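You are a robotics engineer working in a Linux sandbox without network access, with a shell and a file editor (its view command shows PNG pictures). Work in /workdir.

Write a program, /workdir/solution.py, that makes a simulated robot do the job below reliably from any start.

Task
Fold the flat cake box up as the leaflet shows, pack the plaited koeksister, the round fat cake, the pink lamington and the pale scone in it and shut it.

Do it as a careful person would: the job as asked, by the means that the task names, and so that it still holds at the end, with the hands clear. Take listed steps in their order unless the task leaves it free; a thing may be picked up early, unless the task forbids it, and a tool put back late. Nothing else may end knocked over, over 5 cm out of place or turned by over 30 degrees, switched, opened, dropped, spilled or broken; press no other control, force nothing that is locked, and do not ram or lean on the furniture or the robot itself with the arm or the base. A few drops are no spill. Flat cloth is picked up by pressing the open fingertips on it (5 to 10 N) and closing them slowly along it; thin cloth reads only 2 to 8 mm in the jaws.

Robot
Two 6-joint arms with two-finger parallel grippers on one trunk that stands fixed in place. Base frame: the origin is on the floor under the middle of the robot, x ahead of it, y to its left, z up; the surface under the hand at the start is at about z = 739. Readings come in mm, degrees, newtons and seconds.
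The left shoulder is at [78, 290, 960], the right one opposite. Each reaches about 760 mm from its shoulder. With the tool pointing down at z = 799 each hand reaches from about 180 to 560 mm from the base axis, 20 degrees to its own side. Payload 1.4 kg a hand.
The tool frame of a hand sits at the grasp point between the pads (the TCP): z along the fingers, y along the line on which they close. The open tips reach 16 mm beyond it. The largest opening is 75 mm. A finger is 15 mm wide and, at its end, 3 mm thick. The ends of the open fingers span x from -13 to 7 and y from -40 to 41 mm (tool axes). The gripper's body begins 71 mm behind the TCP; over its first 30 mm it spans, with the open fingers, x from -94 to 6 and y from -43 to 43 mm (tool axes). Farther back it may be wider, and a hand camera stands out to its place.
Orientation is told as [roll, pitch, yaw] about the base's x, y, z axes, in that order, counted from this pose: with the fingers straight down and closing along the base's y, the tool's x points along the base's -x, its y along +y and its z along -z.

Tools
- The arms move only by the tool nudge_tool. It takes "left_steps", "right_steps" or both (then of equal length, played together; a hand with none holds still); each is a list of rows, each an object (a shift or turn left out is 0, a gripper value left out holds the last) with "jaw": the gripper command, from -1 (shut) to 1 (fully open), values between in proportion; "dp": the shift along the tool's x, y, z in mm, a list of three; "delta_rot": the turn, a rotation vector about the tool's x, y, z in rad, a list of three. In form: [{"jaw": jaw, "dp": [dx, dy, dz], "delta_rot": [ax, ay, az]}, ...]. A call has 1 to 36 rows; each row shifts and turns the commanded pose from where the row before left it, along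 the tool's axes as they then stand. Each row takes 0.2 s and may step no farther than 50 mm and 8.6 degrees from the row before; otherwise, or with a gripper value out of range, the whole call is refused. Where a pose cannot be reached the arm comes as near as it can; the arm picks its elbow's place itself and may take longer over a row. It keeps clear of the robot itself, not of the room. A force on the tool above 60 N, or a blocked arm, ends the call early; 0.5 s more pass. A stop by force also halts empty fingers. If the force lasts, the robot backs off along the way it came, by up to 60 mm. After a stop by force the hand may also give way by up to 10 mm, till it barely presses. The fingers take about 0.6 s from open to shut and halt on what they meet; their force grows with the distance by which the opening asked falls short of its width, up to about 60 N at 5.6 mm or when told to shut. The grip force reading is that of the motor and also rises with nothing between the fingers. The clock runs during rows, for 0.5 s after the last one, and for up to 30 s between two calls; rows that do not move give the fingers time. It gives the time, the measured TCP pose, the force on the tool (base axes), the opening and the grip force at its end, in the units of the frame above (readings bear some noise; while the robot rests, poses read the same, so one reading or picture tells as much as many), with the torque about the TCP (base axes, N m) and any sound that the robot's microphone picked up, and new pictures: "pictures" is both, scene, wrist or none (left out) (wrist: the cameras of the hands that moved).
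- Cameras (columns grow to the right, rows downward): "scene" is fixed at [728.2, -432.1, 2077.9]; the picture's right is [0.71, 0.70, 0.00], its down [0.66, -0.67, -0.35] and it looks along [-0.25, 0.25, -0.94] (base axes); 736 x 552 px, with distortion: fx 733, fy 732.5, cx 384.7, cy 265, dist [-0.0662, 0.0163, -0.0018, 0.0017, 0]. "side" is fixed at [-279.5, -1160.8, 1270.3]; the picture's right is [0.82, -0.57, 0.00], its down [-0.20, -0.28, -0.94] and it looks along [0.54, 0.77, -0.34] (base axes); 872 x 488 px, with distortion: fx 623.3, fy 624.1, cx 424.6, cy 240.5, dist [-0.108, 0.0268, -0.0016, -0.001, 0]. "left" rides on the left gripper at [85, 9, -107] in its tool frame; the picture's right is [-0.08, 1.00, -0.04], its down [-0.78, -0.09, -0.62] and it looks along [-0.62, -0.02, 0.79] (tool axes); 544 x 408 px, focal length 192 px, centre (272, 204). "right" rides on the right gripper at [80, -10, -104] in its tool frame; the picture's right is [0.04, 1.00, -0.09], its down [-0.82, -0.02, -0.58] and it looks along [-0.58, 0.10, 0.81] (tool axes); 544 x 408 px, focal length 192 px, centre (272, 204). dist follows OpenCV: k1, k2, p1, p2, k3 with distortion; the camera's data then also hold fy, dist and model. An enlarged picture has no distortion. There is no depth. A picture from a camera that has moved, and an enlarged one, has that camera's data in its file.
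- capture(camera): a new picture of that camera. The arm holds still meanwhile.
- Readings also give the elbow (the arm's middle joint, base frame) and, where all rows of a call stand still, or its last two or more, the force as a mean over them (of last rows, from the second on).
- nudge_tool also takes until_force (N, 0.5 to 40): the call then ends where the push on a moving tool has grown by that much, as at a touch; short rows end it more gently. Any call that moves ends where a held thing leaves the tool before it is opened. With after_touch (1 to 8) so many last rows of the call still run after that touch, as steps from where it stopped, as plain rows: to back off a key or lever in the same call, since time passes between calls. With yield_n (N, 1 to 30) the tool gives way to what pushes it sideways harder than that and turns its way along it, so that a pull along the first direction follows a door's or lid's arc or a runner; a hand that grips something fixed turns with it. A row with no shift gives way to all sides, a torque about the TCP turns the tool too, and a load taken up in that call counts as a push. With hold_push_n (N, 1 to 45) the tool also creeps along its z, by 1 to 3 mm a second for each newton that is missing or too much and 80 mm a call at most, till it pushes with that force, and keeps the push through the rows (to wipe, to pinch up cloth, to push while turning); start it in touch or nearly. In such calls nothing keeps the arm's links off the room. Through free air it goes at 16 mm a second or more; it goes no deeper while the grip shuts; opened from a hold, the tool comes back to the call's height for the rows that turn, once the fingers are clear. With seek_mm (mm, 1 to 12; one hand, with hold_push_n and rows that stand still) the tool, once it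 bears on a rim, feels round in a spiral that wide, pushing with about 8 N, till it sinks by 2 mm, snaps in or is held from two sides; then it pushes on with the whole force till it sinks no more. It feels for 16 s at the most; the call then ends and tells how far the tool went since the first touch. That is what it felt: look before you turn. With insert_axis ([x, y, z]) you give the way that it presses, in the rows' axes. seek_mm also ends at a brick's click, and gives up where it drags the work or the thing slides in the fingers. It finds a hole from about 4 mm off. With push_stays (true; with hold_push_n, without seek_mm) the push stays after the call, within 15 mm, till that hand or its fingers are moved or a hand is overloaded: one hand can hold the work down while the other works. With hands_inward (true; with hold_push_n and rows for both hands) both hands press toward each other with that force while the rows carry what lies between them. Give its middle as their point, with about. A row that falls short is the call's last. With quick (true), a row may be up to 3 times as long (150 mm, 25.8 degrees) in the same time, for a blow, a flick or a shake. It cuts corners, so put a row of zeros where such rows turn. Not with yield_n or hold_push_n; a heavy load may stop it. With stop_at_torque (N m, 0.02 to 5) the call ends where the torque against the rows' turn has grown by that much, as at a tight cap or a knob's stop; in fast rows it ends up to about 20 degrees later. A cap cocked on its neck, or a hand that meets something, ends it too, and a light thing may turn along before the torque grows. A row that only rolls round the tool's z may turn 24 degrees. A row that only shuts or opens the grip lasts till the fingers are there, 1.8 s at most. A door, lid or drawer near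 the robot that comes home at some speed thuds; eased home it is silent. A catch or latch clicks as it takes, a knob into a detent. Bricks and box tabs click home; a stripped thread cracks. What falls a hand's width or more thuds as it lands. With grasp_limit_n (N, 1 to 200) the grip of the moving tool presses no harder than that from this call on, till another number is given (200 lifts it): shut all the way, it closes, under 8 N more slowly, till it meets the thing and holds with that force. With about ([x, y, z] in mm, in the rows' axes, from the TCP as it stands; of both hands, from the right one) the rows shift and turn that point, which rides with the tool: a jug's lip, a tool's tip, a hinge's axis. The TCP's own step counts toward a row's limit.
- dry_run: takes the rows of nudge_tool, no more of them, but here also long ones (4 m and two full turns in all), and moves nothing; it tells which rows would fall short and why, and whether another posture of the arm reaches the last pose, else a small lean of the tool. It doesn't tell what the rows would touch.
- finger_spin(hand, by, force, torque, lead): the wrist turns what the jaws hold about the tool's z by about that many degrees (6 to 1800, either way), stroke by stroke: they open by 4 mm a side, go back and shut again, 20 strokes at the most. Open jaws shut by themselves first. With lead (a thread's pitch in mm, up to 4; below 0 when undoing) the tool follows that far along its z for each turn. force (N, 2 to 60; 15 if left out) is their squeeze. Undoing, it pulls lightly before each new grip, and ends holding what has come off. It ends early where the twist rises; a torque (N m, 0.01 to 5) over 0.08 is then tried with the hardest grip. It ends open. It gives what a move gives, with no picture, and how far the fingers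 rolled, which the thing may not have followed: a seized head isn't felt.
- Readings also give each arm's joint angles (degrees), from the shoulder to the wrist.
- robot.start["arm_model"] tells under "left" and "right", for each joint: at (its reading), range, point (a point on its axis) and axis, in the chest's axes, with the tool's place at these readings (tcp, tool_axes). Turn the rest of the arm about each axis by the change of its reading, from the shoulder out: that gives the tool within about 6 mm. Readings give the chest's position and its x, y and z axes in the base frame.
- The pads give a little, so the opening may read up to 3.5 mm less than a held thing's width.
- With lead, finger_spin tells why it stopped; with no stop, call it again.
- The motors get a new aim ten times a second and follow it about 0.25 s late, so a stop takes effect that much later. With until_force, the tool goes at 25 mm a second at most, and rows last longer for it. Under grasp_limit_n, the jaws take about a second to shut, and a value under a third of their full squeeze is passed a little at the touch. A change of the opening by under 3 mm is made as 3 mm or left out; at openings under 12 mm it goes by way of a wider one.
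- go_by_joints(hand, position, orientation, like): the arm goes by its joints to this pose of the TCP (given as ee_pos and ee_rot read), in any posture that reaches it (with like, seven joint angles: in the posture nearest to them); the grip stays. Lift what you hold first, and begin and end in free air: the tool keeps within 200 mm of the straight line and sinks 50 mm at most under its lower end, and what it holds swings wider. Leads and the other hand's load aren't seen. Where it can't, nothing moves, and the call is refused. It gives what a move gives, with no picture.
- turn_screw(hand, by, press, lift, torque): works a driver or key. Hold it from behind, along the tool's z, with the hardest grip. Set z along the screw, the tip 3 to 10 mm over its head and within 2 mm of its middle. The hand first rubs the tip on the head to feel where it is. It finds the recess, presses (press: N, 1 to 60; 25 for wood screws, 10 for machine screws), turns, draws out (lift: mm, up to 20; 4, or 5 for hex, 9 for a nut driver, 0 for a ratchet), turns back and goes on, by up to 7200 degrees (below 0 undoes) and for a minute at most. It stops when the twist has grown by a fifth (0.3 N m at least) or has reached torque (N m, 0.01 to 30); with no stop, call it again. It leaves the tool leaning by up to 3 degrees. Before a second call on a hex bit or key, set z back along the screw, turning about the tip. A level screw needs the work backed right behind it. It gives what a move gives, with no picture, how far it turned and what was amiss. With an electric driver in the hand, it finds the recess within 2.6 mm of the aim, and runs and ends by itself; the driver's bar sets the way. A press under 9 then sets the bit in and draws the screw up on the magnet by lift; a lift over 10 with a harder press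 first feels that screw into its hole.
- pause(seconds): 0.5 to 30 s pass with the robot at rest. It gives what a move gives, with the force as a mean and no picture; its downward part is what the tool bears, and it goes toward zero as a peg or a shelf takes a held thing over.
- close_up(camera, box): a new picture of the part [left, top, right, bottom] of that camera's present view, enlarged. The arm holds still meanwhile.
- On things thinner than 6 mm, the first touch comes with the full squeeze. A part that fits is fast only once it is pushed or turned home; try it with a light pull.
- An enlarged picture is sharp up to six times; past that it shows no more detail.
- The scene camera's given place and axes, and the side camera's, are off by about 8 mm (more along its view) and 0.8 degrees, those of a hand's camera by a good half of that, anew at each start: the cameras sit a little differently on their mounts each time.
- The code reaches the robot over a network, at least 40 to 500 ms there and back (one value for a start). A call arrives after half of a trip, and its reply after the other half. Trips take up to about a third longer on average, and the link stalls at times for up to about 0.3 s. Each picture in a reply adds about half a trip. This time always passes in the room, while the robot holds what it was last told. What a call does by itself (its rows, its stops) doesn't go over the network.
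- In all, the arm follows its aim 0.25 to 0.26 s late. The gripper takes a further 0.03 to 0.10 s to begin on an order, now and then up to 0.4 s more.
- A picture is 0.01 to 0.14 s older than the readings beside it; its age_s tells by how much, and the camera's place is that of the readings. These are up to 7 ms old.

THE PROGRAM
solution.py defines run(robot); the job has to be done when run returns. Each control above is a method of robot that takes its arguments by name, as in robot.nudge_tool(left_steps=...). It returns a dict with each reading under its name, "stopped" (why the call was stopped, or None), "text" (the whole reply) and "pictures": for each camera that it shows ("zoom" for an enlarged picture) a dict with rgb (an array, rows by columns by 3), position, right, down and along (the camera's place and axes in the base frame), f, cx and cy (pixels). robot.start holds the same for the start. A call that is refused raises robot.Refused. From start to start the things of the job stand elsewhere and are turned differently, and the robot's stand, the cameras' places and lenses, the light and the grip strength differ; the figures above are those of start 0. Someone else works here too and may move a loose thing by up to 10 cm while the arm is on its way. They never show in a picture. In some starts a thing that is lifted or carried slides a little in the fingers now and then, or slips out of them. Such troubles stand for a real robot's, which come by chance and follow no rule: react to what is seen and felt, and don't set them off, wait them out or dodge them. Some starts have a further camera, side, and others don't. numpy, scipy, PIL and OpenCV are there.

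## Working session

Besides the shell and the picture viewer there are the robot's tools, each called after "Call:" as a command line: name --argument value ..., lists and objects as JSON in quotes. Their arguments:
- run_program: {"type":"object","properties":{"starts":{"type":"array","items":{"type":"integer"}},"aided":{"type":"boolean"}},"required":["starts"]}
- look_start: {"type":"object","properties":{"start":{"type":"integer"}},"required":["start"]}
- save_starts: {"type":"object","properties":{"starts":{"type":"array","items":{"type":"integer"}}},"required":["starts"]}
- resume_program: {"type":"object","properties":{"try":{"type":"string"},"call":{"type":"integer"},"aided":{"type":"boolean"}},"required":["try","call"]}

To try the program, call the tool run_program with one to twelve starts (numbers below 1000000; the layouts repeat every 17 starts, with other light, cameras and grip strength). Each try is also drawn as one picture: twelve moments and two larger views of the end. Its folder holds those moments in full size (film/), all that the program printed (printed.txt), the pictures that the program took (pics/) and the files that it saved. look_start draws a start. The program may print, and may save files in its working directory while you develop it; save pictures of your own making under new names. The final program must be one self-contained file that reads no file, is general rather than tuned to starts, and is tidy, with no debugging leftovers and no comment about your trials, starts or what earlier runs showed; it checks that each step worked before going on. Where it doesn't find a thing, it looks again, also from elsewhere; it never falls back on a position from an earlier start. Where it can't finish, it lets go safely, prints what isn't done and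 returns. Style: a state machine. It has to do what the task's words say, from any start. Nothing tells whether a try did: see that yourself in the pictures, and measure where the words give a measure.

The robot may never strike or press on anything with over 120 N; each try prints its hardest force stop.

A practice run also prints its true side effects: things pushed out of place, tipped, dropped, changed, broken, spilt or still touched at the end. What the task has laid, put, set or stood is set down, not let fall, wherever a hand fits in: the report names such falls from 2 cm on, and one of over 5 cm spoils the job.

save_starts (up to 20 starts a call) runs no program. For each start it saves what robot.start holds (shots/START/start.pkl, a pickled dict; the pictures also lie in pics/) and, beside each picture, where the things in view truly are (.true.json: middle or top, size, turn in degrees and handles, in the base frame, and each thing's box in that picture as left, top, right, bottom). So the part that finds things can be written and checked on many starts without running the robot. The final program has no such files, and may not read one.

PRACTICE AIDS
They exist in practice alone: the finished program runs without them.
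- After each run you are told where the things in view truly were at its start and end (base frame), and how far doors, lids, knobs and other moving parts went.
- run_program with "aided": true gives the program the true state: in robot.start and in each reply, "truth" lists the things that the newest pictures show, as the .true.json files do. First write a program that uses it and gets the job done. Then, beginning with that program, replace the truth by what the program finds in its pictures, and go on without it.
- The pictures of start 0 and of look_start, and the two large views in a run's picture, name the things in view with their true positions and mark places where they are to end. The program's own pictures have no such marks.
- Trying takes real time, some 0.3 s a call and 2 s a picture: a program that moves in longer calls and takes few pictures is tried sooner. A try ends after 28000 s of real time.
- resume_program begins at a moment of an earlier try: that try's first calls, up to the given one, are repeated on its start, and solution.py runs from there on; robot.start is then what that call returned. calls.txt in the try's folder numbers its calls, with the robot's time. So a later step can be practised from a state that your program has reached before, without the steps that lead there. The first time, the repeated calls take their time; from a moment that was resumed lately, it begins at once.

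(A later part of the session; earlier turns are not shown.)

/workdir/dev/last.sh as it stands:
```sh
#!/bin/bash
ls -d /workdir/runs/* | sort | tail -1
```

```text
truly, at the end (base frame, mm): flat cake box middle [430.0, -106.0, 735.0], turned -177.0 degrees; plaited koeksister middle [400.0, -88.0, 746.0], turned 140.0 degrees; flat cake box inside top [430.0, -108.0, 736.0], turned -177.0 degrees; round fat cake middle [469.0, -140.0, 751.0], turned -94.0 degrees; pink lamington middle [468.0, -83.0, 750.0], turned 92.0 degrees; pale scone middle [398.0, -148.0, 749.0], turned 93.0 degrees; flat cake box right back ear middle [376.0, -187.0, 760.0], turned to 89.5 degrees (shut 90.0, open 0.0); flat cake box right lid wing middle [351.0, -114.0, 765.0], turned to 97.6 degrees (shut 90.0, open 0.0); flat cake box right side middle [343.0, -110.0, 760.0], turned to 90.3 degrees (shut 90.0, open 0.0); flat cake box lid middle [430.0, -113.0, 785.0], turned to 93.2 degrees (shut 90.0, open 0.0); flat cake box back wall middle [434.0, -189.0, 760.0], turned to 87.6 degrees (shut 90.0, open 0.0); flat cake box right front ear middle [369.0, -31.0, 760.0], turned to 89.6 degrees (shut 90.0, open 0.0); flat cake box wall top middle [426.0, -28.0, 787.0], turned to 79.1 degrees (shut 90.0, open 0.0); flat cake box left back ear middle [491.0, -182.0, 760.0], turned to 89.5 degrees (shut 90.0, open 0.0); flat cake box lid flap middle [426.0, -36.0, 762.0], turned to 86.5 degrees (shut 90.0, open 0.0); flat cake box inner wall middle [426.0, -32.0, 762.0], turned to 100.0 degrees (shut 90.0, open 0.0)
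truly, parts that move: flat cake box right front ear turns from 90 (shut) to 0 (open) degrees: -0 at the start, -74.6 to 157.9 on the way, 89.6 at the end; flat cake box wall top turns from 90 (shut) to 0 (open) degrees: -0 at the start, -0.2 to 81.4 on the way, 79.1 at the end; flat cake box front wall turns from 90 (shut) to 0 (open) degrees: -0 at the start, -1.8 to 90.7 on the way, 89.6 at the end; flat cake box inner wall turns from 90 (shut) to 0 (open) degrees: -0 at the start, -0 to 135.7 on the way, 100 at the end; flat cake box right side turns from 90 (shut) to 0 (open) degrees: 0 at the start, 0 to 159.8 on the way, 90.3 at the end; flat cake box left front ear turns from 90 (shut) to 0 (open) degrees: -0 at the start, -78.2 to 154.5 on the way, 89.6 at the end; flat cake box right back ear turns from 90 (shut) to 0 (open) degrees: 0 at the start, -74.6 to 157.9 on the way, 89.5 at the end; flat cake box left side turns from 90 (shut) to 0 (open) degrees: 0 at the start, 0 to 161 on the way, 89.8 at the end
The box is folded, packed and shut.

start 118: the program ran to its end; ended at 1928 s after 752 calls; force stops 0; side effects: cake box lid is still touched; picture: runs/075_start118/film.png
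truly, at the start (base frame, mm): flat cake box middle [425.0, -161.0, 744.0], turned 170.0 degrees; plaited koeksister middle [507.0, 145.0, 756.0], turned 33.0 degrees; flat cake box inside top [425.0, -163.0, 745.0], turned 170.0 degrees; round fat cake middle [321.0, 291.0, 761.0], turned -87.0 degrees; pink lamington middle [374.0, 252.0, 759.0], turned -103.0 degrees; pale scone middle [431.0, 198.0, 760.0], turned -85.0 degrees; flat cake box right side middle [315.0, -142.0, 744.0], turned to 0.0 degrees (shut 90.0, open 0.0); flat cake box right front ear middle [333.0, -36.0, 744.0], turned to -0.0 degrees (shut 90.0, open 0.0); flat cake box right back ear middle [296.0, -247.0, 744.0], turned to 0.0 degrees (shut 90.0, open 0.0); flat cake box front wall middle [444.0, -56.0, 744.0], turned to -0.0 degrees (shut 90.0, open 0.0); flat cake box wall top middle [449.0, -27.0, 744.0], turned to -0.0 degrees (shut 90.0, open 0.0); flat cake box inner wall middle [453.0, 1.0, 744.0], turned to -0.0 degrees (shut 90.0, open 0.0); flat cake box back wall middle [407.0, -267.0, 744.0], turned to -0.0 degrees (shut 90.0, open 0.0); flat cake box right lid wing middle [288.0, -353.0, 744.0], turned to 0.0 degrees (shut 90.0, open 0.0); flat cake box left side middle [536.0, -181.0, 744.0], turned to 0.0 degrees (shut 90.0, open 0.0); flat cake box left front ear middle [554.0, -75.0, 744.0], turned to -0.0 degrees (shut 90.0, open 0.0)
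truly, at the end (base frame, mm): flat cake box middle [293.0, 117.0, 744.0], turned 119.0 degrees; plaited koeksister middle [294.0, 156.0, 756.0], turned -105.0 degrees; flat cake box inside top [292.0, 116.0, 745.0], turned 119.0 degrees; round fat cake middle [239.0, 129.0, 760.0], turned 162.0 degrees; pink lamington middle [338.0, 94.0, 759.0], turned -151.0 degrees; pale scone middle [279.0, 66.0, 759.0], turned -139.0 degrees; flat cake box lid flap middle [252.0, 94.0, 939.0], turned to 65.0 degrees (shut 90.0, open 0.0); flat cake box right lid wing middle [195.0, 153.0, 859.0], turned to 99.3 degrees (shut 90.0, open 0.0); flat cake box lid middle [216.0, 74.0, 861.0], turned to 46.5 degrees (shut 90.0, open 0.0); flat cake box right side middle [252.0, 192.0, 769.0], turned to 90.7 degrees (shut 90.0, open 0.0); flat cake box wall top middle [362.0, 154.0, 795.0], turned to 79.3 degrees (shut 90.0, open 0.0); flat cake box right front ear middle [335.0, 204.0, 769.0], turned to 89.6 degrees (shut 90.0, open 0.0); flat cake box inner wall middle [359.0, 153.0, 771.0], turned to 99.8 degrees (shut 90.0, open 0.0); flat cake box front wall middle [365.0, 156.0, 769.0], turned to 89.6 degrees (shut 90.0, open 0.0); flat cake box right back ear middle [197.0, 129.0, 769.0], turned to 89.3 degrees (shut 90.0, open 0.0); flat cake box left lid wing middle [271.0, 14.0, 859.0], turned to 99.3 degrees (shut 90.0, open 0.0)
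truly, parts that move: flat cake box right side turns from 90 (shut) to 0 (open) degrees: 0 at the start, 0 to 159.5 on the way, 90.7 at the end; flat cake box right front ear turns from 90 (shut) to 0 (open) degrees: -0 at the start, -73.7 to 156.9 on the way, 89.6 at the end; flat cake box right back ear turns from 90 (shut) to 0 (open) degrees: 0 at the start, -73.6 to 157.3 on the way, 89.3 at the end; flat cake box front wall turns from 90 (shut) to 0 (open) degrees: -0 at the start, -0.4 to 90.6 on the way, 89.6 at the end; flat cake box wall top turns from 90 (shut) to 0 (open) degrees: -0 at the start, -0.6 to 90.5 on the way, 79.3 at the end; flat cake box inner wall turns from 90 (shut) to 0 (open) degrees: -0 at the start, -0.1 to 138 on the way, 99.8 at the end; flat cake box back wall turns from 90 (shut) to 0 (open) degrees: -0 at the start, -0.6 to 90.5 on the way, 59.9 at the end; flat cake box right lid wing turns from 90 (shut) to 0 (open) degrees: 0 at the start, 0 to 168.4 on the way, 99.3 at the end
Trouble in shutting the lid: FORCED
Trouble in shutting the lid: the box isn't to be seen
Trouble in shutting the lid: the box isn't to be seen
Trouble in shutting the lid: the box isn't to be seen
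Trouble in shutting the lid: the box isn't to be seen
Not done: shutting the lid; seating the lid
```

```bash
cd /workdir && ls && ls dev && cat dev/lg.sh dev/ls.sh dev/mk.sh
```

```text
__pycache__
dev
pics
runs
shots
solution.py
start0
a1.py
a2.py
b1.py
cal.pkl
dbg.py
dry.py
e8.py
ed.py
fake.py
feas.py
grips.py
k1_geom.py
k2_vision.py
k3_motion.py
k4_scene.py
k4_track.py
k5_fold.py
k6_cakes.py
k7_job.py
last.sh
lf.sh
lg.sh
ll.sh
looks.pkl
lr.sh
ls.sh
mk.sh
mkset.py
mont.py
off.py
old
pd.py
places.py
prys.py
res.py
seats.py
sv.py
tt.py
tv.py
x4.py
x5.py
x6.py
x7.py
#!/bin/bash
cd /workdir; d=$(dev/last.sh); [ -n "$1" ] && d=$(ls -d runs/${1/:/_start}*|head -1); sed -E 's/ t[0-9]+ / /; s/ strain ([0-9]+)\.[0-9]/ s\1/; s/ lag ([0-9]+)\.[0-9]/ l\1/' $d/log.txt | cut -c1-140
#!/bin/bash
# short log: fold changes only; ls.sh run [from-mark]
/workdir/dev/lg.sh $1 | awk -v m="$2" 'm==""||$2==m{f=1} f' | awk '/^#/{for(i=2;i<=NF;i++) if($i~/^(nS|fS|[nf][FB]E|F|T|I|nW|fW|Fl|B|L)-?[0-9]+$/||$i~/TILT/||$i~/STOP/||$i~/click/) printf "%s ",$i; else if($i~/^\|/) p=$i" "$(i+1); next} /^stance/{printf "[%s] ",($3~/^[a-z]/?$4:$3); next} /^see/{if(NF>3||substr($2,2)<0.4) printf "<%s> ",substr($0,5); next} /^pin/{next} /^==/{print p,$1,$2,$3;p="";next} {print}'
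#!/bin/bash
# dev/mk.sh exp.py : build solution.py from library + debug hooks + experiment (defines main(robot))
cd /workdir; cat dev/k[0-9]*_*.py dev/dbg.py "$@" > solution.py; python3 -m py_compile solution.py
```

```bash
cd /workdir && cat dev/dbg.py dev/x5.py dev/x7.py; wc -l dev/k*.py
```

```text
import pickle as _pk, io as _io, base64 as _b64, zlib as _zl, time as _tm
np.set_printoptions(suppress=True, linewidth=200, precision=1)
_LOG=[];_REC=[];_TRUTH={};_MARKS={};_N=[0];_CAMS={};_STATE=_STATES=_CASE=None
def log(*a):
    t=' '.join(f'{x:.1f}' if isinstance(x,float) else str(x) for x in a)
    if t.startswith('  ') and _LOG: _LOG[-1]+=t[1:]
    else: _LOG.append(t)
def flush():
    open('log.txt','w').write('\n'.join(_LOG)+'\n');_pk.dump(_REC,open('rec.pkl','wb'));_pk.dump(_MARKS,open('marks.pkl','wb'))
_SHORT={'front wall':'front','wall top':'top','inner wall':'inner','back wall':'back','lid':'lid','lid flap':'flap','right side':'near side','left side':'far side','right front ear':'near front ear','left front ear':'far front ear','right back ear':'near back ear','left back ear':'far back ear','right lid wing':'near wing','left lid wing':'far wing'}
_AB={'near side':'nS','far side':'fS','near front ear':'nFE','far front ear':'fFE','near back ear':'nBE','far back ear':'fBE','front':'F','top':'T','inner':'I','back':'B','lid':'L','near wing':'nW','far wing':'fW','flap':'Fl'}
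_call0=Rig.call
def true_box():
    b=_TRUTH['flat cake box'];return pose(turn(Z,b['yaw']-180),np.array(b['centre'])-[0,0,1.5])
def true_folds():
    f={v:_TRUTH['flat cake box '+k]['now'] for k,v in _SHORT.items() if 'flat cake box '+k in _TRUTH}
    if 'lid' in f and _TRUTH['flat cake box lid'].get('n',0)>_TRUTH.get('flat cake box back wall',{}).get('n',-1):
        p=apply(inv(true_box()),_TRUTH['flat cake box lid']['centre']);a=f['lid']
        f['back']=round(np.degrees(np.arctan2(p[2]-1.5,-81.5-p[1])-np.arctan2(76*sind(a),51.2+76*cosd(a))),1)
    return f
_SHOWN={}
def _call(self,tool,**kw):
    r=_call0(self,tool,**kw);_N[0]+=1
    tr={t['name']:dict(t,n=_N[0]) for t in (r.get('truth') or [])};_TRUTH.update(tr)
    _REC.append(dict(n=_N[0],t=r.get('t'),tool=tool,kw={k:v for k,v in kw.items() if 'steps' not in k},truth=dict(_TRUTH),fresh=list(tr),text=r['text'],arms={s:dict(q=a.q,aim=a.aim,lead=a.lead,pose=a.pose,mount=a.mount,force=a.force,width=a.width,errors=a.errors) for s,a in self.arms.items()}))
    if tool not in('capture','close_up'):
        s=f"#{_N[0]} t{r['t']:.0f}"
        B=getattr(globals().get('job'),'W',np.eye(4))@true_box() if 'flat cake box' in _TRUTH else job.box.pose if getattr(globals().get('job'),'box',None) else np.eye(4)
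        for h,a in self.arms.items():
            if h+'_steps' not in kw and a.grip>2 and a.width>3: s+=f" ({h[0]} w{a.width:.0f} g{a.grip:.0f})"
            if h+'_steps' in kw or kw.get('hand')==h: s+=f" {h[0]}{apply(inv(B)@a.pose,TIP).round().astype(int)} F{(a.force@B[:3,:3]).round().astype(int)} w{a.width:.0f}"+(f" g{a.grip:.0f}" if a.grip>1 else '')
        if 'flat cake box' in tr:
            b=tr['flat cake box'];u=f" |{b['centre'][0]:.0f},{b['centre'][1]:.0f} y{wrap(b['yaw']-180):.0f}"+(f" TILT{b['tilt']}" if b.get('tilt') else '')
            if _SHOWN.get('box')!=u: s+=u;_SHOWN['box']=u
        for k,v in true_folds().items():
            if abs(v-_SHOWN.get(k,0))>0.9: s+=f" {_AB[k]}{v:.0f}";_SHOWN[k]=v
        if r['stopped']: s+=' STOP:'+str(r['stopped'])[:60]
        for l in r['text'].split('\n'):
            if 'sound' in l or 'heard' in l or 'short' in l: s+=' !'+l[:80]
        log(' '.join(s.split()).replace('[ ','['))
    return r
Rig.call=_call
def mark(label):
    class P(_pk.Pickler):
        def persistent_id(s,o):
            if o is job.rig.robot: return ('robot',)
            if o is job.rig.reply: return ('reply',)
            if isinstance(o,type) and o.__module__==__name__: return ('class',o.__name__)
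            if isinstance(o,np.ndarray) and o.ndim==3 and o.size>100000: return ('zeros',o.shape)
    f=_io.BytesIO();P(f).dump((job,_TRUTH,_CAMS,_N[0]));_MARKS[label]=(_N[0],_b64.b64encode(_zl.compress(f.getvalue())).decode());log('==',label,_N[0],'cpu',_tm.process_time());flush()
def restore(robot):
    global job
    class U(_pk.Unpickler):
        def persistent_load(s,p): return robot if p[0]=='robot' else robot.start if p[0]=='reply' else globals()[p[1]] if p[0]=='class' else np.zeros(p[1],np.float32)
    job,t,c,_N[0]=U(_io.BytesIO(_zl.decompress(_b64.b64decode(_STATE)))).load();_TRUTH.update(t);_CAMS.update(c)
    for a in job.rig.arms.values():
        if 'left_ee_pos' in robot.start: a.note(robot.start)
def snap(cam='side',at=(0,0,30),size=420):
    v=_CAMS[cam];p=apply(true_box() if _TRUTH else job.box.pose,at);c=v.project(p);h=size/2*v.focal[0]/np.linalg.norm(p-v.pose[:3,3]);S=np.array(v.rgb.shape[1::-1]);d=h*S/S[0]
    c=np.clip(c,d,S-d);return job.rig.look(cam,np.r_[c-d,c+d])
def run(robot):
    import traceback
    global _STATE,_CASE
    if _STATES: now=robot.pause(seconds=0.5)['t'];_CASE,_STATE=_STATES[min(_STATES,key=lambda t:abs(t-now))]
    try:
        if _STATE: restore(robot);_N[0]+=1;log('CASE',_CASE)
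        else: _CAMS.update({k:View(v) for k,v in robot.start['pictures'].items()})
        _TRUTH.update({t['name']:t for t in (robot.start.get('truth') or [])})
        main(robot)
    except Exception: log(traceback.format_exc());print(traceback.format_exc()[-300:])
    finally:
        try: mark('end')
        finally: flush()
_track0=track
def track(box,views):
    prior=(box.pose.copy(),dict(box.folds));t=_tm.process_time();ok=_track0(box,views);q,T=box.__dict__.pop('last');s=f'see q{q:.2f} {_tm.process_time()-t:.0f}s'
    L=_REC[-1]['look']=dict(prior=prior,views=[(v.pose,v.palette.card,v.palette.table) for v in views],locked=box.locked,got=(box.pose.copy(),dict(T.folds)))
    if _TRUTH:
        L.update(W=job.W,true=(job.W@true_box(),true_folds()),fresh=[_SHORT[k[14:]] for k,t in _TRUTH.items() if k[14:] in _SHORT and t.get('n',0)>_N[0]-len(views)-1])
        d=inv(L['true'][0])@box.pose;d=np.r_[d[:2,3],bearing(d[:,0])]
        if np.abs(d).max()>2.5: s+=f' POSE{d}'
        s+=''.join(f" ERR:{_AB[k]}={T.folds[k]:.0f}({L['true'][1][k]:.0f})" for k in L['fresh'] if abs(T.folds[k]-L['true'][1][k])>(15 if k in('top','inner') else 5))
    else: s+=f" @{box.pose[0,3]:.0f},{box.pose[1,3]:.0f},{bearing(box.pose[:,0]):.0f}"+''.join(f" {_AB[k]}={T.folds[k]:.0f}" for k in _AB if abs(T.folds[k]-_SHOWN.get(k,0))>3);_SHOWN.update(T.folds)
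    log(s);return ok
_turn0=Job.take_turn
def _turn(self,state,troubles):
    n=state.__name__;job.count[n]=job.count.get(n,0)+1
    s,t=_turn0(self,state,troubles);job.next=s and s.__name__
    if n=='look_over' and _TRUTH: job.W=job.box.pose@inv(true_box());log('W',apply(job.W,true_box()[:3,3])-true_box()[:3,3],bearing(job.W[:,0]))
    mark(n if job.next!=n else f'{n}{job.count[n]}')
    if n==STOP and job.next!=n: raise SystemError('stop')
    return s,t
Job.take_turn=_turn
def main(robot):
    global job
    if _STATE: job.look_over=getattr(job,job.next);job.__dict__.setdefault('misses',0)
    else: job=Job(robot)
    job.count={};job.work()
STOP=None
def main(robot):
    global job
    if _STATE: job.look_over=getattr(job,job.next)
    else: job=Job(robot);job.variant=int(abs(robot.start['left_ee_pos'][0])*10)%4
    log('VARIANT',job.variant);job.count={};job.work()
STOP=None
_tf=Hands.tuck_flap
def _tuck(self,arm,slack):
    v,job.variant=job.variant,0
    if v==1: raise Trouble('FORCED')
    r=_tf(self,arm,slack)
    if v==2: raise Trouble('FORCED')
    return r
Hands.tuck_flap=_tuck
   195 dev/k1_geom.py
   294 dev/k2_vision.py
   391 dev/k3_motion.py
   191 dev/k4_scene.py
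   262 dev/k4_track.py
   405 dev/k5_fold.py
   192 dev/k6_cakes.py
   309 dev/k7_job.py
  2239 total
```

```bash
cd /workdir; ls runs | tail -14; for s in 106 110 112; do d=$(ls -d runs/075_start$s*); ls $d; tail -5 $d/printed.txt; tail -4 $d/calls.txt | cut -c1-300; tail -3 $d/log.txt | cut -c1-200; done
```

```text
074_start6
074_start7
075_start102
075_start103
075_start104
075_start106
075_start107
075_start108
075_start109
075_start110
075_start112
075_start114
075_start118
075_start55555
calls.txt
film
film.png
pics
printed.txt
solution.py
93 196.8 s nudge_tool
94 200.3 s nudge_tool
95 202.3 s nudge_tool
96 205.9 s nudge_tool
calls.txt
film
film.png
pics
printed.txt
solution.py
85 176.1 s nudge_tool
86 176.5 s close_up
87 176.8 s close_up
88 177.2 s close_up
calls.txt
film
film.png
pics
printed.txt
solution.py
99 174.7 s close_up
100 180.9 s nudge_tool
101 183.1 s nudge_tool
102 184.9 s nudge_tooltail: cannot open 'runs/075_start106/log.txt' for reading: No such file or directory
tail: cannot open 'runs/075_start110/log.txt' for reading: No such file or directory
tail: cannot open 'runs/075_start112/log.txt' for reading: No such file or directory
```

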